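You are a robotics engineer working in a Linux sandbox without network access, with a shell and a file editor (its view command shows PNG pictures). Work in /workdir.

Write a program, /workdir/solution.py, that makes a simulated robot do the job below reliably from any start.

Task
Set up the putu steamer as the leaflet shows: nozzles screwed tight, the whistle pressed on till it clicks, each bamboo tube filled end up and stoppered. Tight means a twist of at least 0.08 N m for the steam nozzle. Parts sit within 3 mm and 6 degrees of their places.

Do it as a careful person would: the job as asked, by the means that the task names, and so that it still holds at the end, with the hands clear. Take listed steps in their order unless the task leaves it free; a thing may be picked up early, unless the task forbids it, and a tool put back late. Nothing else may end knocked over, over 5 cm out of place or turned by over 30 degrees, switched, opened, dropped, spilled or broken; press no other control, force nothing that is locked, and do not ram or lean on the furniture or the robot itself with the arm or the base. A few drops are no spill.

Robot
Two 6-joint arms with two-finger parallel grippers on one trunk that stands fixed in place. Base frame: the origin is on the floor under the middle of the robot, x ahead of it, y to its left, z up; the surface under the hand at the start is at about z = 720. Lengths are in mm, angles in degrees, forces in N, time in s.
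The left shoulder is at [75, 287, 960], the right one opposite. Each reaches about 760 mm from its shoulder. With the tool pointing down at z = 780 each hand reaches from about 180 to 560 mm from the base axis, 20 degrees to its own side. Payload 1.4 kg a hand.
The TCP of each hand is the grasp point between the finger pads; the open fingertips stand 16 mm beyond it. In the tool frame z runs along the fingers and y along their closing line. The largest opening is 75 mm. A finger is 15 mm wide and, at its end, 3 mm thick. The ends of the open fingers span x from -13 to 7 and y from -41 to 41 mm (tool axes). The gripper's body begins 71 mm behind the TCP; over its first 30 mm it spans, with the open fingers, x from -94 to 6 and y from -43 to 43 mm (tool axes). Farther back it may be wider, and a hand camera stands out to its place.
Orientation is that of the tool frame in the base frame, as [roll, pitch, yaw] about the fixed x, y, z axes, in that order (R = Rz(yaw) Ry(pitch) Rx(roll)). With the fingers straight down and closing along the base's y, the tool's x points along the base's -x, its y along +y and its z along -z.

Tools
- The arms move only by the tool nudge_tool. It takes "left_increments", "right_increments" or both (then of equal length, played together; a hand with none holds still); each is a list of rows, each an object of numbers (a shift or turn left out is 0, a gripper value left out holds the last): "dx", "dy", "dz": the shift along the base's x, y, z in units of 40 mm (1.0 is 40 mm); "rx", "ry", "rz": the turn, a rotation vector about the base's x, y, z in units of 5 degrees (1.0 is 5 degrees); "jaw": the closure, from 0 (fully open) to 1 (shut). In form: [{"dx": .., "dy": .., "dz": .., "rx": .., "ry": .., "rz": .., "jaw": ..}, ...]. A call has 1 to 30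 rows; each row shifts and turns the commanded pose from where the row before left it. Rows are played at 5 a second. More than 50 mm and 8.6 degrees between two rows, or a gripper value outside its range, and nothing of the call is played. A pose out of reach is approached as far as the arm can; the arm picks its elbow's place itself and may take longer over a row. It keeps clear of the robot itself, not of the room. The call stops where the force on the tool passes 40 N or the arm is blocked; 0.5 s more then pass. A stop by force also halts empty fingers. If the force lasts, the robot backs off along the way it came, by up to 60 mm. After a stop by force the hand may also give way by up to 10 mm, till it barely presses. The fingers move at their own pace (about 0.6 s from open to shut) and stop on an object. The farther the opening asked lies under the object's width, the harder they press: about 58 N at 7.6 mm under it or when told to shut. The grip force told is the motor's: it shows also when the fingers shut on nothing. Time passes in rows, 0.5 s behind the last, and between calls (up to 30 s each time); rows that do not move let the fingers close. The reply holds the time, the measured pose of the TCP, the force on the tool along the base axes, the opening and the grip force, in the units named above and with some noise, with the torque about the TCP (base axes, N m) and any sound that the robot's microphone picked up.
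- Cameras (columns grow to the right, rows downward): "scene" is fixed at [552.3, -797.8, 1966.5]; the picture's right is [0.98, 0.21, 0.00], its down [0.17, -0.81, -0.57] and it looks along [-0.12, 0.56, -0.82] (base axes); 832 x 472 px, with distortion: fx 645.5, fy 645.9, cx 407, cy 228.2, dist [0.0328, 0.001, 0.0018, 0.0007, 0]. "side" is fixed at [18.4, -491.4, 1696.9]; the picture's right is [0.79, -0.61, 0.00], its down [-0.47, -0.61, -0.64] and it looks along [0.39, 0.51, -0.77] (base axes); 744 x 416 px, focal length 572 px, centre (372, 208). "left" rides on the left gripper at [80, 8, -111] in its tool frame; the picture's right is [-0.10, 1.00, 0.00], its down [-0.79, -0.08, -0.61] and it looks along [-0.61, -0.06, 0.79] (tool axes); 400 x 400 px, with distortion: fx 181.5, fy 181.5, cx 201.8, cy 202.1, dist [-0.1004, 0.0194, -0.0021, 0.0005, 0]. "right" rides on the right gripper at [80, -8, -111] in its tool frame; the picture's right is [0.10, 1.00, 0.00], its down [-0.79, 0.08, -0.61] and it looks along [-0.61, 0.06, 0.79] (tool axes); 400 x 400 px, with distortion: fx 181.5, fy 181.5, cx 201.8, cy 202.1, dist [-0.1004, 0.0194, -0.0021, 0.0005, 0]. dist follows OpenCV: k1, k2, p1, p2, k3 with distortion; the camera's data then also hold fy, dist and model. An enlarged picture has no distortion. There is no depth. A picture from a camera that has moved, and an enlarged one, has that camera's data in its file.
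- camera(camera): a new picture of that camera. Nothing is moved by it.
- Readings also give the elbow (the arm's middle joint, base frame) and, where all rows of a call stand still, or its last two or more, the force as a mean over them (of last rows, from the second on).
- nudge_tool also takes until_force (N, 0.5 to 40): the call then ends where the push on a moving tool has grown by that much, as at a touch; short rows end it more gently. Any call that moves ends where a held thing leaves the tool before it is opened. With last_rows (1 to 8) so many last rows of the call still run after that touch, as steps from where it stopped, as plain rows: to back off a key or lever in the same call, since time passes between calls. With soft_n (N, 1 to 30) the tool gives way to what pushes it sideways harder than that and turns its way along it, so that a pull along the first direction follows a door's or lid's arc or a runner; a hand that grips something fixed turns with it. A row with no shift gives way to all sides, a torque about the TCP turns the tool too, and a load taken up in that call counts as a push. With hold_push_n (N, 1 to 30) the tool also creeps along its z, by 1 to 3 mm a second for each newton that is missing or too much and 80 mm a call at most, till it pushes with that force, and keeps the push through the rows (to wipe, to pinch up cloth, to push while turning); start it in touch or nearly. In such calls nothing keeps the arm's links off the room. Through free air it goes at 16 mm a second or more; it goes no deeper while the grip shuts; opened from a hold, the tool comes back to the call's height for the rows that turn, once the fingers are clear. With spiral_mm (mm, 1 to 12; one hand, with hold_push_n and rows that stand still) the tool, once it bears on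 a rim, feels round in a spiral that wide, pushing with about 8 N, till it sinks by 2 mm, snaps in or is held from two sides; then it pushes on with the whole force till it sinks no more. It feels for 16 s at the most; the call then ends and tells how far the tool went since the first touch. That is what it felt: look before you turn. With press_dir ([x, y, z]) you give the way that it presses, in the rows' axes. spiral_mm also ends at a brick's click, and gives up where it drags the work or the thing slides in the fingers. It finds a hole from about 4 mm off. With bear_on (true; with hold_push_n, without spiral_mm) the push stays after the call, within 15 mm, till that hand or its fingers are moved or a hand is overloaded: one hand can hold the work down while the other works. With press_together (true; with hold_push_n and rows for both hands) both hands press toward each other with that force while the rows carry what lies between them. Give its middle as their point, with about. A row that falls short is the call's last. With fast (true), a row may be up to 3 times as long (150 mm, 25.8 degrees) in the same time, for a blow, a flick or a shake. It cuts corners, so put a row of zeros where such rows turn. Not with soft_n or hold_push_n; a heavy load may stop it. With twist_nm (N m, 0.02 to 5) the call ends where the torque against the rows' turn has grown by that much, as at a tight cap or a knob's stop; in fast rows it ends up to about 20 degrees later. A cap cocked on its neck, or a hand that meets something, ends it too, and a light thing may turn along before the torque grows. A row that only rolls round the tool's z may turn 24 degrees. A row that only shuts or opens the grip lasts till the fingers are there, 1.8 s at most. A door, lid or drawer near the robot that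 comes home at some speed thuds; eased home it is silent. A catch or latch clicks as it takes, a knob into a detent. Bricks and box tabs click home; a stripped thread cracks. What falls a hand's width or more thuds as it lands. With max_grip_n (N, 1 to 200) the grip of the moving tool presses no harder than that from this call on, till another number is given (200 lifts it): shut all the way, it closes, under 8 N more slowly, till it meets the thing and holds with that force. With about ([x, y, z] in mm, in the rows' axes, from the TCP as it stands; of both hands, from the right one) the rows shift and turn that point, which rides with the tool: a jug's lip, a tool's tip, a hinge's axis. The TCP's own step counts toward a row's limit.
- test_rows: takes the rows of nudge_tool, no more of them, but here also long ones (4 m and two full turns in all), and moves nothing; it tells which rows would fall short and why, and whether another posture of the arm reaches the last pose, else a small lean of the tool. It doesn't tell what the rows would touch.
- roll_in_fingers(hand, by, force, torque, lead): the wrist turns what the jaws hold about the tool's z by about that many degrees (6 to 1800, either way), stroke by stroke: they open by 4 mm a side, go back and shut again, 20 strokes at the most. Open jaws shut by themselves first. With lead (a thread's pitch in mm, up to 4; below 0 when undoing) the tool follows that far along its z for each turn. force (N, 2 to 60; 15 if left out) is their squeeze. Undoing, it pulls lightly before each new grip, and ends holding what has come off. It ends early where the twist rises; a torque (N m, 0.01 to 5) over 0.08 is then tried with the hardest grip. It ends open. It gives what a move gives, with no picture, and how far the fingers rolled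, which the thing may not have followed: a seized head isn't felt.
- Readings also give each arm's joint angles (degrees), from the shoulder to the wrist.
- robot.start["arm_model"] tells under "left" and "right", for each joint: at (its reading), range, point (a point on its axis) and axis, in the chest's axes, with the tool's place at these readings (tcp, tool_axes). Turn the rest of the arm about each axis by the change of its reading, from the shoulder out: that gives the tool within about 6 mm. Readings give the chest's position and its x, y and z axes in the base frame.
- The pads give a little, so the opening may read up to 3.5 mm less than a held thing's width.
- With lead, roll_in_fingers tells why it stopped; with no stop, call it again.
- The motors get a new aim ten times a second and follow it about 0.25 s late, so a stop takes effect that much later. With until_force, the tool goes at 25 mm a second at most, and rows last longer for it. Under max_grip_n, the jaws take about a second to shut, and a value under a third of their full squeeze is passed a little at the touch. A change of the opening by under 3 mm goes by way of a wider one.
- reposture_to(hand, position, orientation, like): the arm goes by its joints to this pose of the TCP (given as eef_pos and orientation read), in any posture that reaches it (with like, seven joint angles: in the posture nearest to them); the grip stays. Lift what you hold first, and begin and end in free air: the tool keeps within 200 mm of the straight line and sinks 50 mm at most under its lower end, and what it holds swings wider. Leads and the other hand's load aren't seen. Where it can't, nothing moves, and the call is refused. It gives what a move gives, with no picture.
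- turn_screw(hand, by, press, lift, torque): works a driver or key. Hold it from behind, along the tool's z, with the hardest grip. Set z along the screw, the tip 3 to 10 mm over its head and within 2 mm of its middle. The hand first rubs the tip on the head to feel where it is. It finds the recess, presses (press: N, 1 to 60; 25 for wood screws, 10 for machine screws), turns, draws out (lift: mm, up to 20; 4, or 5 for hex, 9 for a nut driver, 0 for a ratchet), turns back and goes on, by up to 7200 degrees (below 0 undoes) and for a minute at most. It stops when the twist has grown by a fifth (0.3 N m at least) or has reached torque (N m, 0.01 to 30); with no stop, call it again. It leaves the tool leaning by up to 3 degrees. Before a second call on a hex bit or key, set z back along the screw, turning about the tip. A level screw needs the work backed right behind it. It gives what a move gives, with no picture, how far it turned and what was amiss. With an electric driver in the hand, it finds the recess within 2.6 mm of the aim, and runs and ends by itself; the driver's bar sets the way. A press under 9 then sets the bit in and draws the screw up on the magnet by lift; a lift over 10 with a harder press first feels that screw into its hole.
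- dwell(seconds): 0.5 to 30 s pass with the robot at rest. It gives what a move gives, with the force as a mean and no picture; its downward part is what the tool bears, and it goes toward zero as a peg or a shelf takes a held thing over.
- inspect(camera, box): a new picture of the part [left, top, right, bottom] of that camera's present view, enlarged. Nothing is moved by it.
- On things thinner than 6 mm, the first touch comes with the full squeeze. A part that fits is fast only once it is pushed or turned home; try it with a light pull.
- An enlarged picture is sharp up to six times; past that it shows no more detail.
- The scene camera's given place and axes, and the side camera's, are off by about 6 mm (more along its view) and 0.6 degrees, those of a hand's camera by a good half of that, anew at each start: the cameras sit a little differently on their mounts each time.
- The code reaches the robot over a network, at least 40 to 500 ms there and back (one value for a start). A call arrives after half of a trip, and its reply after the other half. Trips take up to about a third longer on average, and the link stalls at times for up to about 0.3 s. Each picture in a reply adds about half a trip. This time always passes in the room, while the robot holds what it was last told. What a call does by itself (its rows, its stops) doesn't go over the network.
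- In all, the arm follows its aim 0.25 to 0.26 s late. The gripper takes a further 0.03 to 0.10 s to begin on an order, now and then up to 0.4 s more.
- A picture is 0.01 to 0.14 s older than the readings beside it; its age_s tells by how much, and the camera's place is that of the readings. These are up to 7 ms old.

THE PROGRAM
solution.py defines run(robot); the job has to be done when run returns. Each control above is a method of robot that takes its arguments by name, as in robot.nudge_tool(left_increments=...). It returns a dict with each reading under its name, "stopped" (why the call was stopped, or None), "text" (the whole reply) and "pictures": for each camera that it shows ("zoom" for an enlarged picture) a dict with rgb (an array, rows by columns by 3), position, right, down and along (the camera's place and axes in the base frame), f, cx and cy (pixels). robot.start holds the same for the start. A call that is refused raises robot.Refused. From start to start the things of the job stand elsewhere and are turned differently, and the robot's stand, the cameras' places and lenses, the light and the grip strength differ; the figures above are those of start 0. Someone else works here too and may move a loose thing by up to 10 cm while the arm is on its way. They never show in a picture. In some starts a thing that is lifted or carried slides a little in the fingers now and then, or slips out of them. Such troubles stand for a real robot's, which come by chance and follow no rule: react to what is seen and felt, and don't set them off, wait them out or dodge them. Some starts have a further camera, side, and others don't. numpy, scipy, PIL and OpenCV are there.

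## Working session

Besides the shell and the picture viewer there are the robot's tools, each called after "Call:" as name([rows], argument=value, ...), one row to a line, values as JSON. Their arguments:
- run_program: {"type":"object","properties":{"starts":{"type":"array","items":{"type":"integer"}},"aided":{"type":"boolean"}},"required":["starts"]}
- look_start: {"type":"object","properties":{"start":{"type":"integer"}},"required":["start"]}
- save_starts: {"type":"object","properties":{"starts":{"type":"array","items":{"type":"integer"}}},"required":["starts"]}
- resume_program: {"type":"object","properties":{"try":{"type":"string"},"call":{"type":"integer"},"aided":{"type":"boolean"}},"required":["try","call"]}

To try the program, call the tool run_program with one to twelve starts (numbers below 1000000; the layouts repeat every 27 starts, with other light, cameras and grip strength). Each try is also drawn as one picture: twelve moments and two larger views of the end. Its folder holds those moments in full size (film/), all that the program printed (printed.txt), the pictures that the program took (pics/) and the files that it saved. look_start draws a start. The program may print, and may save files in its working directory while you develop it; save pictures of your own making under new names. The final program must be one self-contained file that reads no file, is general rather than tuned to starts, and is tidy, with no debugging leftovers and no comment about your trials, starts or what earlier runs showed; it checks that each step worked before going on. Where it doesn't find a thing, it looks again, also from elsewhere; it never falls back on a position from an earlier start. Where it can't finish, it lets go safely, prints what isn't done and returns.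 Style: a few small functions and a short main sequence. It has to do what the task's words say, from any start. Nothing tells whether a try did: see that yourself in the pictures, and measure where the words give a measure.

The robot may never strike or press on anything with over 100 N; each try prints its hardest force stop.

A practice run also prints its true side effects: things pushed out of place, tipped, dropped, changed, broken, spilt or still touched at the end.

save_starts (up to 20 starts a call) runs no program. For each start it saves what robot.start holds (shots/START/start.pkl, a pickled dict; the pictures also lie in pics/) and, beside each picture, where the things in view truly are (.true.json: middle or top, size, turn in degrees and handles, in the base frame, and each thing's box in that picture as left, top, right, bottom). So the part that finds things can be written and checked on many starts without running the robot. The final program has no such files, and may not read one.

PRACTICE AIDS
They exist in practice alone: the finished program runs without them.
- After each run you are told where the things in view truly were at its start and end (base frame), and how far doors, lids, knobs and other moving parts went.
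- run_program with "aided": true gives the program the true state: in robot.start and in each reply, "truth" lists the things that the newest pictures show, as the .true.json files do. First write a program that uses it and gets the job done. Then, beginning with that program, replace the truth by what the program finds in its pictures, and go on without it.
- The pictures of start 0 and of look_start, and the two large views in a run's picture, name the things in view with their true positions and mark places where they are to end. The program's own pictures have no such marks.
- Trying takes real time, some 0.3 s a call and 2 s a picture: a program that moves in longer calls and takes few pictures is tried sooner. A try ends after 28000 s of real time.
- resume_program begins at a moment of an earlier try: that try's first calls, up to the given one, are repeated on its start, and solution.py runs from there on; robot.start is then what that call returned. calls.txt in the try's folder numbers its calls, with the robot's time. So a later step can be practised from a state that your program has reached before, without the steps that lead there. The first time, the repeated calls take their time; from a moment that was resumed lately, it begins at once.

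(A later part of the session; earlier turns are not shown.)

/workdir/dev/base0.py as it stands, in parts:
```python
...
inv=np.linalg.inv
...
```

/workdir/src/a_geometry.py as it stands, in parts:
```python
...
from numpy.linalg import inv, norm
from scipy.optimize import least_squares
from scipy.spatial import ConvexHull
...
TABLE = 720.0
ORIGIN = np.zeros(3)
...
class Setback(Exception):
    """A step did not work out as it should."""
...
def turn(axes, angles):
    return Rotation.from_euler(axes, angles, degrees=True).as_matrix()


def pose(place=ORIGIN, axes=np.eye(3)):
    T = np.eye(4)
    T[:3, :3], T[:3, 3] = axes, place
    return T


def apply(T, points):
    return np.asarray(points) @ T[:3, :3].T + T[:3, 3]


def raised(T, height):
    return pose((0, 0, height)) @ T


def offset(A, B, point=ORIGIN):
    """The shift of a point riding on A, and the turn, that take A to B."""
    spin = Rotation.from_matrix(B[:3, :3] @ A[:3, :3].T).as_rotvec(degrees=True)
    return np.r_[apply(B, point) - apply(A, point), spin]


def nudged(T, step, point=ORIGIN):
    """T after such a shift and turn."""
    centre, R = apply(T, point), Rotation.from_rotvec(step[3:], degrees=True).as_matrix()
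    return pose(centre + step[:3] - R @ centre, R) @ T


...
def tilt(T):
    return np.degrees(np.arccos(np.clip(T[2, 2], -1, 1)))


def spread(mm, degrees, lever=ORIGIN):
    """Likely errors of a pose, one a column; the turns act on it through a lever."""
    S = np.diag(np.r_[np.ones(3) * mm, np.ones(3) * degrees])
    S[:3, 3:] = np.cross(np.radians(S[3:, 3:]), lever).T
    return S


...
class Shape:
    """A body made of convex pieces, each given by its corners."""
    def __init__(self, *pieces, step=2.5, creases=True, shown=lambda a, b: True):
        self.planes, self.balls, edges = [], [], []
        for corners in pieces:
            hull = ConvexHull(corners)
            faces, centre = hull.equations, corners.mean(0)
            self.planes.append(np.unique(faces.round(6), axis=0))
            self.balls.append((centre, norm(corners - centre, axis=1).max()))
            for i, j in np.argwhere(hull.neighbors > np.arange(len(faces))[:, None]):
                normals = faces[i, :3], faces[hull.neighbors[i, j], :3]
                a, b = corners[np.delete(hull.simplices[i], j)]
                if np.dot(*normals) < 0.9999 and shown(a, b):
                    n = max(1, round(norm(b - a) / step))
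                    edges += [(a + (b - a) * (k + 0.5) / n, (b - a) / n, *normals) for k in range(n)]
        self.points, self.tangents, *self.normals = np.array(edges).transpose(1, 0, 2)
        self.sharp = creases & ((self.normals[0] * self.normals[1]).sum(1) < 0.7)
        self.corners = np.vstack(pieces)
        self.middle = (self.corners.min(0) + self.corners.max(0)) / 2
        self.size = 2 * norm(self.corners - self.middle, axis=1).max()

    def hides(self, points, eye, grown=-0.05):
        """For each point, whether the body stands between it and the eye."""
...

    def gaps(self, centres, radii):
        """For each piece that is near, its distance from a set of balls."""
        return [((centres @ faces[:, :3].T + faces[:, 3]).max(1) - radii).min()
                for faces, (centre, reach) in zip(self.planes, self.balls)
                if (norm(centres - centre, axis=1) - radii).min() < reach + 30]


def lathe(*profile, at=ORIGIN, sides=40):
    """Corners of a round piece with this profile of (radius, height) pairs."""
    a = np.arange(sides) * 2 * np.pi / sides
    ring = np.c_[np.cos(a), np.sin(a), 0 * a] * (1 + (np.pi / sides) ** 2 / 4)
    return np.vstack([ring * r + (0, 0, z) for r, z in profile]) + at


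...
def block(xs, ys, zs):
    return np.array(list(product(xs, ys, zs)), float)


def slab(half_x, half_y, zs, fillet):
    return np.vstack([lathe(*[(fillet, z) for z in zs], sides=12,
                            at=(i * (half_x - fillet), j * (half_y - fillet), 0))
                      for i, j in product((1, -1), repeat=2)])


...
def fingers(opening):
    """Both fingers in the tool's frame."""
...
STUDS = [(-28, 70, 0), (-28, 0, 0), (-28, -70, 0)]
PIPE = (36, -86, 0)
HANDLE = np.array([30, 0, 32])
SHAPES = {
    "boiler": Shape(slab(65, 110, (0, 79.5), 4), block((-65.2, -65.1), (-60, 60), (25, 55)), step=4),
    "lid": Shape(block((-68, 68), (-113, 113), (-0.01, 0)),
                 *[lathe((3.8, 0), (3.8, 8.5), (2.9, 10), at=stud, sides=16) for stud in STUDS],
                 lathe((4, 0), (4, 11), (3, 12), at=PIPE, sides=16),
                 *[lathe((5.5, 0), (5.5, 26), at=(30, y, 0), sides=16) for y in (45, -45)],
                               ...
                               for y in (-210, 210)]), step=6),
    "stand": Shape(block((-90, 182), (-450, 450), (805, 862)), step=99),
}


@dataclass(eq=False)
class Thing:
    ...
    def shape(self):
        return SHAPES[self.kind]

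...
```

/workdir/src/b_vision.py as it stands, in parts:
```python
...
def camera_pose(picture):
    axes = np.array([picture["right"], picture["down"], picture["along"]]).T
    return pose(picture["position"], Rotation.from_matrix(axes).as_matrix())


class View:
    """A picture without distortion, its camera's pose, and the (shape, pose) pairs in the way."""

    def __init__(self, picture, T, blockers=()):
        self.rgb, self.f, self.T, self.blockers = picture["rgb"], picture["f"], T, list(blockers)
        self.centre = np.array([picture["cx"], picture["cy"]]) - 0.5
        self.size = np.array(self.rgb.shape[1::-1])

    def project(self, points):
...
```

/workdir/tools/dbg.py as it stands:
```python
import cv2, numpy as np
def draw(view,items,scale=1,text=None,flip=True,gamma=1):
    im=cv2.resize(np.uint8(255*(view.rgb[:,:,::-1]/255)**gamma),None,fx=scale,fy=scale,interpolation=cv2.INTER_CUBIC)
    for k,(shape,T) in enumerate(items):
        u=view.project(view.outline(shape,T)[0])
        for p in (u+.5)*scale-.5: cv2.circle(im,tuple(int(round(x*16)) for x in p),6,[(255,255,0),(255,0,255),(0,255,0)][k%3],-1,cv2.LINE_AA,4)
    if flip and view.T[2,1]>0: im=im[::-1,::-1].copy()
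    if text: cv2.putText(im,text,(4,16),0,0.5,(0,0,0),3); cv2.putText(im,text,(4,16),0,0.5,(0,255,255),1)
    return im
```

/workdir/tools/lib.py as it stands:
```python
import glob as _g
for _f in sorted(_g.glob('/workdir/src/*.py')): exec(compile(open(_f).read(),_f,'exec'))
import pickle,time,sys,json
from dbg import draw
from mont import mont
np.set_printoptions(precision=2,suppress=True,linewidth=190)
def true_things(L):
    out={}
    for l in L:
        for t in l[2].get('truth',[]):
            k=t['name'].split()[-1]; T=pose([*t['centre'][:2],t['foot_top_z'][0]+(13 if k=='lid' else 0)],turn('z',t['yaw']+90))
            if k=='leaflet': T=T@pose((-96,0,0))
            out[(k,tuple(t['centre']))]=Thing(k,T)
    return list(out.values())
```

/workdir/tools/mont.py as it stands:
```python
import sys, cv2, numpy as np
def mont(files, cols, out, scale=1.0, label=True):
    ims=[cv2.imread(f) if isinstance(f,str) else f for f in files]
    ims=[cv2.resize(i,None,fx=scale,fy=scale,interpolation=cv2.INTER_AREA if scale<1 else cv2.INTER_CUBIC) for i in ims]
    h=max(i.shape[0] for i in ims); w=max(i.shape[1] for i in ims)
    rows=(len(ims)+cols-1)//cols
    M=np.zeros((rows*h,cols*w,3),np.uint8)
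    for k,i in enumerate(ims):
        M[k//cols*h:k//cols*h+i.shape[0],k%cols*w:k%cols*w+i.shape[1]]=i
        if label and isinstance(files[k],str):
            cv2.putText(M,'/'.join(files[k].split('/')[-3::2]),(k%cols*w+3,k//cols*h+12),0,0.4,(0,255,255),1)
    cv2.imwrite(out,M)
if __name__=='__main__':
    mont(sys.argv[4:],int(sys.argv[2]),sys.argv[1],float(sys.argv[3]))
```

```bash
cd /workdir && python3 - <<'E'
s=open('src/a_geometry.py').read()
s=s.replace('''    T = np.eye(4)
    T[:3, :3], T[:3, 3] = axes, place
    return T
''','''    T = np.zeros(np.broadcast_shapes(np.shape(place)[:-1], np.shape(axes)[:-2]) + (4, 4))
    T[..., :3, :3], T[..., :3, 3], T[..., 3, 3] = axes, place, 1
    return T
''')
s=s.replace('''        self.planes, self.balls, edges = [], [], []''','''        self.planes, edges = [], []''')
s=s.replace('''            faces, centre = hull.equations, corners.mean(0)''','''            faces = hull.equations''')
s=s.replace('''            self.balls.append((centre, norm(corners - centre, axis=1).max()))
''','')
a=s.index('    def gaps('); b=s.index('def lathe')
s=s[:a]+'''    def distance(self, points):
        """How far these points are from the body, at least."""
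        gaps = norm(points - self.middle, axis=-1) - self.size / 2
        near = gaps < 80
        gaps[near] = np.min([(points[near] @ faces[:, :3].T + faces[:, 3]).max(1) for faces in self.planes], 0)
        return gaps


'''+s[b:]
s=s.replace('slab(65, 110, (0, 79.5), 4), block((-65.2, -65.1), (-60, 60), (25, 55))','slab(64.2, 110, (2, 79), 4), block((-65.2, -65.1), (-60, 60), (25, 55))')
open('src/a_geometry.py','w').write(s)
s=open('src/b_vision.py').read()
s=s.replace('''class View:''','''def enlarged(robot, camera, point, size):
    """A picture of a ball of this size round a point given in the camera's frame."""
    lens = robot.start["pictures"][camera]
    limits = np.array(lens["rgb"].shape[1::-1])
    k1, k2 = lens.get("dist", (0, 0))[:2]
    ray = point[:2] / max(point[2], 1)
    centre = ray * (1 + k1 * ray @ ray + k2 * (ray @ ray) ** 2) * lens["f"] + (lens["cx"], lens["cy"])
    half = np.clip(size / 2 / max(point[2], 1) * lens["f"], limits.min() / 12, limits.min() / 2)
    centre = np.clip(centre, half, limits - half)
    box = np.r_[centre - half, centre + half].round().astype(int).tolist()
    return robot.inspect(camera=camera, box=box)["pictures"]["zoom"]


class View:''')
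open('src/b_vision.py','w').write(s)
E
cat > src/c_arm.py <<'E'
# ---------------------------------------------------------------- arms

LINKS = np.array([264, 252.24, 74])
ELBOW = 13.76
WRIST = np.array([-44, 0, -166.3])
PAD = np.array([2, 0, 12])
DOWN = np.diag([-1.0, 1, -1])
LOWEST = np.array([-130, -80, 28, -87, -85, -116])
HIGHEST = np.array([130, 115, 168, 87, 85, 116])


def forward(base, q):
    """Tool poses from joint angles: swing, shoulder, elbow, and the wrist's pitch, tilt and roll."""
    slopes = np.radians(np.cumsum(q[..., 1:4], -1) - (0, ELBOW, 0))
    swing, out = np.radians(q[..., 0]), 20 + np.sin(slopes) @ LINKS
    axes = turn("ZY", np.stack([q[..., 0], q[..., 1:4].sum(-1) - 180], -1)) @ turn("XZ", q[..., 4:]) @ DOWN
    wrist = np.stack([out * np.cos(swing), out * np.sin(swing), np.cos(slopes) @ LINKS], -1)
    return pose(base + wrist - axes @ WRIST, axes)


def backward(base, T):
    """Joint angles for tool poses; for a pose out of reach, those of the arm stretched toward it."""
    upper, fore, last = LINKS
    x, y, z = (T[..., :3, :3] @ WRIST + T[..., :3, 3] - base).T
    swing = np.arctan2(y, x)
    level = turn("zy", np.degrees([-swing, 0 * swing]).T) @ T[..., :3, :3] @ DOWN
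    pitch, side, roll = Rotation.from_matrix(level).as_euler("YXZ").T
    out, up = np.hypot(x, y) - 20 + last * np.sin(pitch), z + last * np.cos(pitch)
    bend = np.arccos(np.clip((out**2 + up**2 - upper**2 - fore**2) / (2 * upper * fore), -1, 0.975))
    shoulder = np.arctan2(out, up) - np.arctan2(fore * np.sin(bend), upper + fore * np.cos(bend))
    elbow = bend + np.radians(ELBOW)
    return np.degrees([swing, shoulder, elbow, pitch + np.pi - shoulder - elbow, side, roll]).T


def tool(place, heading, lean):
    """The tool's pose with the fingers leaning from straight down toward a heading."""
    return pose(place, turn("ZY", (heading, -lean)) @ DOWN)


class Arm:
    """One arm. Its poses are true ones: the readings corrected by what its camera has shown."""

    def __init__(self, robot, readings, name):
        self.robot, self.readings, self.name = robot, readings, name
        self.side = 1 if name == "left" else -1
        self.base = np.array([60, 300 * self.side, 960])
        self.mount = inv(self.read_pose) @ camera_pose(robot.start["pictures"][name])
        self.errors = np.zeros(12)
        self.load, self.hold = None, np.eye(4)

    def __getitem__(self, reading):
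        return np.array(self.readings[f"{self.name}_{reading}"])

    @property
    def read_pose(self):
        return pose(self["eef_pos"], turn("xyz", self["orientation"]))

    @property
    def q(self):
        return backward(self.base, self.read_pose)

    @property
    def T(self):
        return self.pose_at(self.q)

    def pose_at(self, q):
        return forward(self.base, q + self.errors[:6]) @ nudged(pose(), self.errors[6:])

    def joints_for(self, T):
        return backward(self.base, T @ inv(nudged(pose(), self.errors[6:]))) - self.errors[:6]

    def send(self, rows, **options):
        reply = self.robot.nudge_tool(**{f"{self.name}_increments": rows + [{}, {}]}, **options)
        self.readings.update(reply)
        if self.load:
            self.load.T = self.T @ self.hold
        return reply["stopped"]

    def follow(self, postures, **options):
        """Goes through these joint angles, one a row; tells why it was stopped, if it was."""
        path = [self.read_pose, *forward(self.base, postures)]
        rows = [dict(zip(("dx", "dy", "dz", "rx", "ry", "rz"), (offset(A, B) / np.repeat((40, 5), 3)).tolist()))
                for A, B in zip(path, path[1:])]
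        for i in range(0, len(rows), 28):
            if stopped := self.send(rows[i:i + 28], **options):
                return stopped
        return None

    def glide(self, goal, pace=12.0, **options):
        """Moves straight to a pose, by so many mm a row."""
        step = offset(self.T, goal, PAD)
        n = int(max(norm(step[:3]) / pace, norm(step[3:]) / 5)) + 1
        return self.follow(self.joints_for(np.array([nudged(self.T, step * (i + 1) / n, PAD) for i in range(n)])),
                           **options)

    def jaws(self, opening, force=200):
        for _ in range(6):
            before = self["width"]
            self.send([{"jaw": float(np.clip(1 - opening / 75, 0, 1))}], max_grip_n=force)
            if min(abs(self["width"] - opening), abs(self["width"] - before)) < 1:
                break


E
cat > src/d_plan.py <<'E'
# ---------------------------------------------------------------- planning

@dataclass
class Handling:
    height: float    # of the pads' middle on the part
    width: float
    force: float
    hover: float     # how far the hand keeps off before it takes the part and after it lets go


HANDLING = {
    "lid": Handling(32, 11, 58, 50),
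    "nozzle": Handling(8.5, 26, 25, 45),
    "whistle": Handling(27, 22, 40, 40),
    "tube": Handling(42, 36, 25, 50),
    "stopper": Handling(24.5, 18, 30, 35),
}
SPINS = pose(axes=turn("zy", block(range(0, 360, 10), [0], [0])[:, :2]))


def hand_balls(opening):
    """Balls (x, y, z, radius) in the tool's frame that hold the fingers, the gripper and its camera."""
    finger = [(0, 1, 4, 5), (2, 3, -8, 6), (-16, 3, -8, 6), *product((0, -19, -38), [6], [-27], [9])]
    return np.array([*[(x, side * (y + opening / 2), z, r) for x, y, z, r in finger for side in (1, -1)],
                     *product((-10, -44, -78), (-36, 0, 36), [-64], [23]),
                     *product((-22, -66), (-20, 20), (-100, -140), [38]),
                     (-44, 0, -190, 55), (-44, 0, -240, 55),
                     (20, 0, -114, 19), (50, 0, -116, 19), (86, 0, -119, 28)])


def clearance(poses, balls, obstacles):
    """For each tool pose, how far these balls stay from the table and the obstacles."""
    centres = np.einsum("pij,nj->pni", poses[:, :3, :3], balls[:, :3]) + poses[:, None, :3, 3]
    gaps = [thing.shape.distance(apply(inv(thing.T), centres)) for thing in obstacles]
    return (np.min([centres[..., 2] - TABLE, *gaps], 0) - balls[:, 3]).min(1)


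def backed(T, distance):
    """The tool drawn back as nearly upward as it can be without moving along the closing line."""
    closing = T[..., :3, 1]
    way = (0, 0, 1) - closing * closing[..., 2:]
    return pose(way / (norm(way, axis=-1, keepdims=True) + 1e-9) * distance) @ T


def comfort(arm, poses, kind, obstacles):
    """For tool poses at a part: up to 1 where there is room to work, below 0 where there is none."""
    handling, worst = HANDLING[kind], np.ones(len(poses))
    for T in (poses, backed(poses, handling.hover)):
        q = arm.joints_for(T)
        worst = np.minimum(worst, np.tanh(np.minimum(q - LOWEST, HIGHEST - q).min(1) / 10))
        free = worst > 0
        room = clearance(T[free], hand_balls(handling.width + 18), obstacles)
        worst[free] = np.minimum(worst[free], np.minimum(room / 7, 1))
    return worst


def in_sight(arm, poses, point, obstacles):
    eyes = (poses @ arm.mount)[:, :3, 3]
    points = np.tile(point, (len(eyes), 1))
    return ~np.any([t.shape.hides(apply(inv(t.T), points), apply(inv(t.T), eyes), 4) for t in obstacles], 0)


def grips(kind):
    """(tool pose in the part's frame, how awkward that is) for each way to hold a part."""
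    if kind == "lid":
        return [(pose(HANDLE, turn("y", -roll)) @ tool(ORIGIN, heading, lean), (roll + abs(lean)) / 400)
                for roll in range(0, 51, 10) for heading in (-90, 90) for lean in (-15, 0, 15, 30)]
    return [(tool((0, 0, HANDLING[kind].height), 0, lean) @ pose(-PAD), abs(lean - 30) / 300)
            for lean in (*range(-60, 20, 15), *range(20, 61, 5))]


def stance(arm, kind, T, grip, obstacles, sweep=1, watched=False):
    """The best turn of a part's pose T about its own axis for this grip, and how good it is."""
    turned = T @ (SPINS[:1] if kind == "lid" else SPINS)
    poses = turned @ grip
    merit = minimum_filter1d(comfort(arm, poses, kind, obstacles), sweep, mode="wrap")
    merit *= 1 - abs(arm.joints_for(poses)[:, 5]) / 1000
    if watched:
        merit *= np.where(in_sight(arm, poses, apply(T, SHAPES[kind].middle), obstacles), 1, 0.5)
    return merit.max(), turned[merit.argmax()]


@dataclass
class Leg:
    """One carry of a part: by which arm and grip, from which pose to which."""
    merit: float
    arm: Arm
    grip: np.ndarray
    source: np.ndarray
    target: np.ndarray


def best_leg(arms, kind, source, target, obstacles, sweep=1):
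    legs = []
    for arm, (grip, awkward) in product(arms, grips(kind)):
        taking, start = stance(arm, kind, source, grip, obstacles, watched=True)
        putting, end = stance(arm, kind, target, grip, obstacles, sweep) if taking > 0 else (taking, target)
        legs.append(Leg(min(taking, putting) * (1 - awkward), arm, grip, start, end))
    return max(legs, key=lambda leg: leg.merit)


def between(arm, stops):
    """Joint angles from stop to stop, in steps that make one row each."""
    postures = []
    for a, b in zip(stops, stops[1:]):
        poses = forward(arm.base, np.linspace(a, b, 7))
        steps = np.array([offset(A, B) for A, B in zip(poses, poses[1:])])
        n = int(6 * max(norm(steps[:, :3], axis=1).max() / 30, norm(steps[:, 3:], axis=1).max() / 7)) + 1
        postures += list(np.linspace(a, b, n + 1)[1:])
    return np.array(postures)


def route(arm, goal, obstacles):
    """Joint angles along the lowest arch to the goal that keeps well clear of everything."""
    balls = hand_balls(arm["width"])
    if arm.load:
        skin = apply(arm.hold, arm.load.shape.points[::9])
        balls = np.vstack([balls, np.c_[skin, np.zeros(len(skin))]])
    routes = []
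    for top, drawn_in in product(range(760, 1040, 30), (0, 80)):
        ends = [pose((-drawn_in, 0, max(top - T[2, 3], 0))) @ T for T in (arm.T, goal)]
        stops = [arm.q, *np.clip(arm.joints_for(np.array([*ends, goal])), LOWEST, HIGHEST)]
        rise, cross, sink = (clearance(arm.pose_at(np.linspace(a, b, n)), balls, obstacles)
                             for a, b, n in zip(stops, stops[1:], (8, 40, 8)))
        room = min(cross.min(), rise.min() + max(25 - rise[0], 0), sink.min() + max(25 - sink[-1], 0))
        routes.append((min(room, 22) - top / 100 - drawn_in / 20, stops))
        if room > 22:
            break
    return between(arm, max(routes, key=lambda r: r[0])[1])


E
sed -i 's/^from scipy.optimize import least_squares/from scipy.ndimage import minimum_filter1d\nfrom scipy.optimize import least_squares/' src/a_geometry.py
cat > tools/t11.py <<'E'
from lib import *
LY=pickle.load(open('v/layouts.pkl','rb'))
class R: start=pickle.load(open('shots/0/start.pkl','rb'))
arms=[Arm(R,dict(R.start),n) for n in ('left','right')]
print(arms[0].q, offset(arms[0].T,arms[0].read_pose))
for s,tr in LY.items():
    t0=time.time()
    TR=[t for t in true_things([(0,0,{'truth':tr})]) if t.kind!='tray']+[Thing('stand',pose())]
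    of=lambda k:[t for t in TR if t.kind==k]
    L=raised(of('boiler')[0].T,83); out=[]
    jobs=[(of('lid')[0],L)]+[(t,L@pose(p)) for t,p in zip(of('nozzle'),STUDS)]+[(of('whistle')[0],L@pose(PIPE))]+[(t,L@pose(p)) for t,p in zip(of('tube'),STUDS)]+[(t,raised(L@pose(p),56)) for t,p in zip(of('stopper'),STUDS)]
    for t,T in jobs:
        leg=best_leg(arms,t.kind,t.T,T,[o for o in TR if o is not t],9 if t.kind=='nozzle' else 1)
        out.append(f"{t.kind[0]}:{leg.arm.name[0].upper()}{180-tilt(leg.grip):.0f} {leg.merit:.2f}"); t.T=T
    print(s,'|'.join(out),f'{time.time()-t0:.1f}s')
E
OMP_NUM_THREADS=1 python3 tools/t11.py 2>&1 | tail -20
```

```text
[-39.92   8.42  88.66  82.75  -0.37  39.52] [ 0.  0.  0.  0.  0. -0.]
0 l:L33 0.74|n:L35 0.97|n:L30 1.00|n:R45 0.94|w:R35 0.94|t:L30 1.00|t:R40 0.96|t:R30 0.99|s:L30 1.00|s:R40 0.96|s:R30 0.99 1.7s
1 l:L30 0.83|n:L35 0.98|n:R30 1.00|n:R30 0.98|w:R30 1.00|t:R35 0.98|t:R30 1.00|t:R30 1.00|s:R35 0.98|s:R30 1.00|s:R30 1.00 1.6s
2 l:L25 0.83|n:L30 0.99|n:R30 1.00|n:R30 1.00|w:R25 0.97|t:L30 1.00|t:R30 1.00|t:R30 1.00|s:R35 0.98|s:R30 1.00|s:R30 1.00 1.7s
3 l:L25 0.77|n:L30 0.99|n:L45 0.81|n:L30 0.99|w:R45 0.62|t:L50 0.92|t:R45 0.94|t:R35 0.98|s:L40 0.93|s:L45 0.94|s:R40 0.96 1.4s
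4 l:L40 0.82|n:R30 0.99|n:R30 1.00|n:R30 0.98|w:R30 1.00|t:L30 0.99|t:R30 1.00|t:R30 1.00|s:R30 0.99|s:R30 1.00|s:R45 0.94 1.4s
5 l:L50 0.78|n:L40 0.96|n:R45 0.88|n:R50 0.05|w:R45 0.94|t:L40 0.96|t:R40 0.95|t:R35 0.98|s:R50 0.91|s:R45 0.94|s:R35 0.98 1.3s
6 l:L20 0.81|n:L30 0.99|n:L40 0.96|n:L30 0.99|w:R35 0.96|t:L50 0.93|t:R40 0.96|t:R30 0.99|s:L30 0.99|s:R40 0.96|s:R30 0.98 1.5s
7 l:L50 0.79|n:L30 1.00|n:L35 0.96|n:R30 1.00|w:R35 0.97|t:L30 1.00|t:R30 0.99|t:R30 1.00|s:R40 0.96|s:R35 0.98|s:R30 1.00 1.5s
8 l:L40 0.81|n:L45 0.94|n:L30 0.96|n:R30 1.00|w:R30 0.99|t:R30 0.98|t:R30 1.00|t:R30 1.00|s:R35 0.98|s:R30 1.00|s:R30 1.00 1.5s
9 l:L33 0.75|n:L30 0.87|n:L30 1.00|n:L30 0.98|w:R50 0.92|t:L35 0.97|t:R45 0.94|t:R35 0.98|s:L25 0.96|s:L35 0.98|s:R35 0.97 1.6s
10 l:L25 0.76|n:L45 0.95|n:L30 0.90|n:L30 1.00|w:L30 0.99|t:L35 0.96|t:R45 0.94|t:R35 0.98|s:L30 1.00|s:L35 0.98|s:R35 0.96 1.5s
11 l:L40 0.81|n:L30 0.99|n:R40 0.96|n:R30 1.00|w:R30 0.91|t:L35 0.98|t:R35 0.98|t:R30 1.00|s:R45 0.94|s:R35 0.97|s:R30 1.00 1.5s
12 l:L33 0.79|n:R30 0.99|n:R30 1.00|n:R50 0.48|w:R30 1.00|t:R30 1.00|t:R30 1.00|t:R30 1.00|s:R30 0.99|s:R30 1.00|s:R30 1.00 1.5s
13 l:L50 0.79|n:L30 0.98|n:L40 0.95|n:R40 0.96|w:R40 0.96|t:R45 0.94|t:R35 0.98|t:R30 0.99|s:R45 0.94|s:R35 0.96|s:R30 0.99 1.3s
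```

```bash
cd /workdir && python3 - <<'E'
s=open('src/a_geometry.py').read()
s=s.replace('''(805, 862)), step=99),
''','''(805, 862)), step=99),
    "hand": Shape(np.vstack([block((-6, 6), (-14, 14), [14]), block((-94, 10), (-50, 50), [-55])]),
                  block((-98, 10), (-50, 50), (-270, -55)), block((10, 100), (-20, 20), (-135, -100)), step=99),
''')
open('src/a_geometry.py','w').write(s)
s=open('src/d_plan.py').read()
s=s.replace('''def between(arm''','''def vantage(arm, point, heading, slope, obstacles):
    """A free pose from which the hand's camera looks at a point, as near as can be from this direction."""
    choices = block(range(-90, 91, 15), (-15, 0, 15, 30), (260, 320, 380, 440))
    poses = []
    for aside, steeper, distance in choices:
        T = tool(ORIGIN, heading + aside, 70 - slope - steeper)
        eye = point - turn("ZY", (heading + aside, slope + steeper)) @ (distance, 0, 0)
        poses.append(pose(eye - (T @ arm.mount)[:3, 3]) @ T)
    poses = np.array(poses)
    merit = np.minimum(np.minimum(leeway(arm, poses), clearance(poses, hand_balls(75), obstacles) / 30), 0.8)
    return poses[np.argmax(3 * merit + in_sight(arm, poses, point, obstacles) - abs(choices) @ (0.005, 0.01, 0.002))]


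def between(arm''')
s=s.replace('''        q = arm.joints_for(T)
        worst = np.minimum(worst, np.tanh(np.minimum(q - LOWEST, HIGHEST - q).min(1) / 10))
''','''        worst = np.minimum(worst, leeway(arm, T))
''')
s=s.replace('''def comfort(''','''def leeway(arm, poses):
    """Near 1 for poses well within the joints' ranges, below 0 for those outside."""
    q = arm.joints_for(poses)
    return np.tanh(np.c_[q - LOWEST, HIGHEST - q, (arm.side * q[:, 0] + 75) / 2].min(1) / 10)


def comfort(''')
s=s.replace('''    return ~np.any([t.shape.hides(apply(inv(t.T), points), apply(inv(t.T), eyes), 4) for t in obstacles], 0)''','''    return ~np.any([t.shape.hides(apply(inv(t.T), points), apply(inv(t.T), eyes), 4) for t in obstacles
                    if t.shape.distance(apply(inv(t.T), points[:1])) > 4], 0)''')
open('src/d_plan.py','w').write(s)
E
cat > src/e_bench.py <<'E'
# ---------------------------------------------------------------- the bench

ARM_ERRORS = np.array([1, 1, 1, 2.5, 2.5, 2.5, 1, 1, 1, 0.3, 0.3, 0.3])
CLEARLY = 0.45


class Calibration:
    """Estimates both arms' errors from the steamer, which stands level however it is looked at."""

    def __init__(self, arms):
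        self.arms, self.count = arms, {arm: 0 for arm in arms}
        self.state = np.r_[np.zeros(24), 0, 0, TABLE, 0]
        self.variance = np.diag(np.r_[ARM_ERRORS, ARM_ERRORS, 999, 999, 1, 99] ** 2)

    def loosen(self, x=50, y=50, z=0.2, yaw=10):
        """Allows for the steamer having moved."""
        self.variance += np.diag(np.r_[ARM_ERRORS / 30, ARM_ERRORS / 30, x, y, z, yaw] ** 2)

    def learn(self, arm, seen, middle, covariance):
        """Takes in a pose of the steamer as seen in the tool's frame."""
        q, play = arm.q, spread(0.7, 0.15, apply(arm.T @ seen, middle) - apply(arm.T, WRIST))
        known, measured = (inv(np.linalg.cholesky(c)) for c in (self.variance, covariance + play @ play.T))

        def misfit(state):
            for each, errors in zip(self.arms, state[:24].reshape(2, 12)):
                each.errors = errors
            steamer = pose(state[24:27], turn("z", state[27]))
            return np.r_[known @ (state - self.state), measured @ offset(steamer, arm.pose_at(q) @ seen, middle)]

        fit = least_squares(misfit, self.state, method="lm", xtol=1e-6)
        if fit.cost < 20:
            self.state, self.variance = fit.x, inv(fit.jac.T @ fit.jac)
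            self.count[arm] += 1
        else:
            self.loosen()
        misfit(self.state)
        return fit.cost


class Bench:
    """The arms and all that is known about the things on the table."""

    def __init__(self, robot):
        self.robot, readings = robot, dict(robot.start)
        self.arms = [Arm(robot, readings, name) for name in ("left", "right")]
        self.calibration = Calibration(self.arms)
        self.things, self.steamer, self.landmark = [Thing("stand", pose())], [], None

    def other(self, arm):
        return self.arms[arm is self.arms[0]]

    def obstacles(self, arm, *but):
        return [t for t in self.things if t is not arm.load and t not in but] + [Thing("hand", self.other(arm).T)]

    def travel(self, arm, goal):
        if stopped := arm.follow(route(arm, goal, self.obstacles(arm))):
            raise Setback(f"the {arm.name} arm was stopped: {stopped}")

    def park(self, arm):
        rest = tool((270, 420 * arm.side, 985), 30 * arm.side, 0)
        if norm(offset(arm.T, rest)) > 40:
            self.travel(arm, rest)

    def look(self, arm, point, size, *but):
        camera = arm.T @ arm.mount
        picture = enlarged(self.robot, arm.name, apply(inv(camera), point), size)
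        others = [t for t in [*self.obstacles(arm), arm.load] if t and t not in but]
        return View(picture, camera, [(fingers(round(float(arm["width"]))), arm.T), *((t.shape, t.T) for t in others)])

    def find_fingers(self, arm):
        """Measures how the hand's camera sits on its mount."""
        arm.jaws(75)
        view = self.look(arm, arm.T[:3, 3], 135)
        view.blockers = []
        T, quality, _ = locate(fingers(round(float(arm["width"]))), [view], arm.T, spread(6, 0.01))
        if quality < CLEARLY:
            raise Setback(f"the {arm.name} camera does not show the fingers")
        arm.mount = inv(T) @ view.T

    def sight(self, arm, thing, mm=3.0, degrees=1.0):
        """Measures the pose of a thing that is believed to be this near to its last one."""
        lever = thing.middle - apply(arm.T, WRIST)
        aim = spread(0.1, 0.01 if thing is arm.load else 0.3 + 3 / 3 ** self.calibration.count[arm], lever)
        S = np.linalg.cholesky(aim @ aim.T + spread(mm, degrees) ** 2)
        view = self.look(arm, thing.middle, thing.shape.size + 15 + 2 * norm(S[:3]), thing)
        T, quality, covariance = locate(thing.shape, [view], thing.T, S)
        if quality < CLEARLY:
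            raise Setback(f"the {thing.kind} is not where it was")
        seen = inv(arm.T) @ T
        if thing is self.landmark:
            self.calibration.learn(arm, seen, thing.shape.middle, covariance)
        self.settle(thing, arm.T @ seen)
        return thing.T

    def settle(self, thing, T):
        """Notes a thing's new pose, and what follows from it for the steamer or the hand that holds it."""
        change = T @ inv(thing.T)
        for each in self.steamer if thing is self.landmark else [thing]:
            each.T = change @ each.T
        for arm in self.arms:
            if thing is arm.load:
                arm.hold = inv(arm.T) @ T


E
cat > src/g_steps.py <<'E'
# ---------------------------------------------------------------- steps

def steer(arm, goal, tolerance):
    """Moves until a fresh measurement of the goal agrees with where the tool is."""
    for _ in range(7):
        T = goal()
        miss = offset(arm.T, T, PAD)
        if norm(miss[:3]) < tolerance and norm(miss[3:]) < 1.5 * tolerance:
            return
        arm.glide(T, 5, until_force=15)
        tolerance *= 1.1


def calibrate(bench, arm):
    boiler = bench.landmark
    for k, (heading, slope) in enumerate(((25, 55), (65, 45), (-15, 50), (25, 30))):
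        bench.travel(arm, vantage(arm, boiler.middle, -arm.side * heading, slope, bench.obstacles(arm)))
        bench.sight(arm, boiler, *((15, 3) if k == 0 else (4, 1)))
    bench.park(arm)


def take(bench, part, leg):
    arm, handling = leg.arm, HANDLING[part.kind]
    part.T = leg.source
    bench.park(bench.other(arm))
    arm.jaws(handling.width + 18)
    bench.travel(arm, backed(part.T @ leg.grip, handling.hover + 15))
    bench.sight(arm, part, 8, 2)
    for distance, tolerance in ((handling.hover, 2.5), (6, 1.5), (0, 0.9)):
        steer(arm, lambda: backed(bench.sight(arm, part) @ leg.grip, distance), tolerance)
    arm.jaws(0, handling.force)
    if abs(arm["width"] - handling.width + 1) > 4:
        raise Setback(f"the fingers did not close on the {part.kind}")
    arm.load, arm.hold = part, inv(arm.T) @ part.T
    arm.glide(raised(arm.T, 25), 6)
    bench.sight(arm, part, 2, 3)


E
cat > tools/tail.py <<'E'

# ---- dev hooks
import pickle, time, traceback, os, sys
sys.path.insert(0,'/workdir/tools')
from dbg import draw
np.set_printoptions(precision=1,suppress=True,linewidth=190)
_F=None; _N=[0]; _FITS=[]; _TRUTH=[]
def log(*a): print(_N[0],*a,file=_F,flush=True)
class Spy:
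    def __init__(s,r): s.r=r; s.start=r.start; s.Refused=r.Refused
    def __getattr__(s,name):
        def call(**k):
            r=getattr(s.r,name)(**k); _N[0]+=1
            if 'truth' in r and name in('inspect','camera'): _TRUTH[:]=r['truth']
            if name=='nudge_tool':
                h='left' if 'left_increments' in k else 'right'; rows=k[h+'_increments']
                d=np.array([[x.get(a,0) for a in('dx','dy','dz','rx','ry','rz')] for x in rows]).sum(0)*np.repeat((40,5),3)
                extra={a:b for a,b in r.items() if b is not None and not a.startswith(('left_','right_','chest')) and a not in('text','clock','pictures','truth')}
                log(f"  mv {h[0]} n{len(rows)} {d} {({a:b for a,b in k.items() if 'incr' not in a}) or ''} -> {np.array(r[h+'_eef_pos'])} F{np.array(r.get(h+'_mean force',r[h+'_contact_force']))} M{list(map(float,r[h+'_wrist_torque']))} w{r[h+'_width']} g{r[h+'_gripper_force']} t{r['clock']:.0f}",extra or '')
            return r
        return call
_locate=locate
def locate(shape,views,expected,S):
    T,q,c=_locate(shape,views,expected,S)
    if sys._getframe(1).f_code.co_name not in('scan','<listcomp>'):
        kind=([k for k,v in SHAPES.items() if v is shape]+['fingers'])[0]; v=views[0]
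        tr=[t for t in _TRUTH if t['name'].endswith(kind) and norm(np.array(t['centre'])-apply(T,shape.middle))<30]
        log(f" see {kind} q{q:.2f} at{T[:3,3]} tilt{tilt(T):.1f} d{offset(expected,T,shape.middle)} sd{np.sqrt(np.diag(c))[:3]}",*[(t['centre'],t['tilt']) for t in tr])
        os.makedirs('fit',exist_ok=True); cv2.imwrite(f'fit/{_N[0]:04d}_{kind}.jpg',draw(v,[(shape,T)],1,f'{_N[0]} {kind} {q:.2f}',gamma=.8))
        _FITS.append((_N[0],kind,dict(rgb=v.rgb,f=v.f,cx=v.centre[0]+.5,cy=v.centre[1]+.5),v.T,[(([k for k,x in SHAPES.items() if x is s]+[round(2*abs(s.corners[0,1]))])[0],B) for s,B in v.blockers],expected,S,T,q,tr))
    return T,q,c
_learn=Calibration.learn
def _l(s,arm,*a):
    c=_learn(s,arm,*a); log(f'   learn {c:.1f}',arm.errors,s.state[24:])
Calibration.learn=_l
_best=best_leg
def best_leg(arms,kind,*a,**k):
    leg=_best(arms,kind,*a,**k); log(f'PLAN {kind} {leg.arm.name} lean {180-tilt(leg.grip):.0f} merit {leg.merit:.2f}',leg.source[:3,3],leg.target[:3,3]); return leg
best_leg=best_leg
def true_things(tr):
    out={}
    for t in tr:
        k=t['name'].split()[-1]; T=pose([*t['centre'][:2],t['foot_top_z'][0]+(13 if k=='lid' else 0)],turn('z',t['yaw']+90))
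        if k=='leaflet': T=T@pose((-96,0,0))
        if k!='tray': out[(k,tuple(t['centre']))]=Thing(k,T)
    return list(out.values())
_run=globals().get('run')
def run(robot):
    global _F
    _F=open('log.txt','w')
    try: globals().get('experiment',_run)(Spy(robot))
    except Exception: log(traceback.format_exc())
    finally: pickle.dump(_FITS,open('fits.pkl','wb')); log('END cpu',time.process_time())
E
cat > tools/build.sh <<'E'
#!/bin/bash
cd /workdir; cat src/*.py tools/tail.py $1 > solution.py && python3 -c "import solution" && echo built
E
chmod +x tools/build.sh
cat > tools/x1.py <<'E'
def prelude(robot):
    bench=Bench(robot); bench.things+=true_things(robot.start['truth'])
    of=lambda k:sorted([t for t in bench.things if t.kind==k],key=lambda t:-t.T[1,3])
    boiler=of('boiler')[0]; bench.landmark=boiler; bench.steamer=[boiler]
    for arm in bench.arms: bench.park(arm); bench.find_fingers(arm)
    for arm in bench.arms[::-1]: calibrate(bench,arm)
    lid=of('lid')[0]
    leg=best_leg(bench.arms,'lid',lid.T,raised(boiler.T,83),[t for t in bench.things if t is not lid])
    take(bench,lid,leg); arm=leg.arm; eye=bench.other(arm)
    bench.travel(arm,raised(boiler.T,83+45)@inv(arm.hold))
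    bench.travel(eye,vantage(eye,apply(boiler.T,(0,0,80)),-eye.side*35,30,bench.obstacles(eye)+[Thing('hand',raised(arm.T,-45))]))
    bench.sight(eye,lid,5,2)
    def goal(h):
        bench.sight(eye,boiler); bench.sight(eye,lid)
        return boiler.T@pose((0,0,83+h))@inv(arm.hold)
    for h,tol in((25,1.5),(14,.8)): steer(arm,lambda:goal(h),tol)
    arm.glide(goal(-2),1,until_force=8); goal(0); log('SEAT',offset(raised(boiler.T,83),lid.T))
    arm.jaws(29); arm.load=None; arm.glide(backed(arm.T,50)); bench.park(arm)
    bench.sight(eye,boiler); bench.sight(eye,lid); log('SEAT',offset(raised(boiler.T,83),lid.T))
    bench.steamer.append(lid); bench.landmark=lid; bench.calibration.state[26]+=83; bench.calibration.loosen(z=2)
    bench.sight(eye,lid)
    return bench,of,lid
def experiment(robot):
    prelude(robot)
E
tools/build.sh tools/x1.py
```

```text
built
```

Call:
run_program(starts=[1], aided=true)

```text
start 1: the program ran to its end; ended at 150 s after 88 calls; force stops 0; side effects: none; picture: runs/009_start1/film.png
truly, at the start (base frame, mm): putu boiler middle [521.0, -2.0, 760.0], turned -88.0 degrees; boiler lid middle [508.0, 357.0, 750.0], turned -88.0 degrees; bamboo tube middle [520.0, -212.0, 756.0], turned -88.0 degrees; wooden stopper middle [440.0, -214.0, 740.0], turned -88.0 degrees; bamboo tube middle [523.0, -289.0, 756.0], turned -88.0 degrees; wooden stopper middle [443.0, -292.0, 740.0], turned -88.0 degrees; bamboo tube middle [525.0, -367.0, 756.0], turned -88.0 degrees; wooden stopper middle [552.0, -447.0, 740.0], turned 2.0 degrees; steam nozzle middle [552.0, 175.0, 737.0], turned 5.0 degrees; steam nozzle middle [318.0, 206.0, 733.0], turned -49.0 degrees; steam nozzle middle [410.0, -25.0, 733.0],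 turned 105.0 degrees; steam whistle middle [457.0, -443.0, 742.0], turned -71.0 degrees; red bamboo tray middle [490.0, -323.0, 726.0], turned -88.0 degrees; red putu tray middle [510.0, 312.0, 726.0], turned -88.0 degrees
truly, at the end (base frame, mm): putu boiler middle [521.0, -2.0, 760.0], turned -88.0 degrees; boiler lid middle [519.0, -3.0, 822.0], turned -88.0 degrees; bamboo tube middle [520.0, -212.0, 756.0], turned -88.0 degrees; wooden stopper middle [440.0, -214.0, 740.0], turned -88.0 degrees; bamboo tube middle [523.0, -289.0, 756.0], turned -88.0 degrees; wooden stopper middle [443.0, -292.0, 740.0], turned -88.0 degrees; bamboo tube middle [525.0, -367.0, 756.0], turned -88.0 degrees; wooden stopper middle [552.0, -447.0, 740.0], turned 2.0 degrees; steam nozzle middle [552.0, 175.0, 737.0], turned 5.0 degrees; steam nozzle middle [318.0, 206.0, 733.0], turned -49.0 degrees; steam nozzle middle [410.0, -25.0, 733.0], turned 105.0 degrees; steam whistle middle [457.0, -443.0, 742.0], turned -71.0 degrees; red bamboo tray middle [490.0, -323.0, 726.0], turned -88.0 degrees; red putu tray middle [510.0, 312.0, 726.0], turned -88.0 degrees; steamer leaflet middle [763.0, 23.0, 853.0], turned -94.0 degrees
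```

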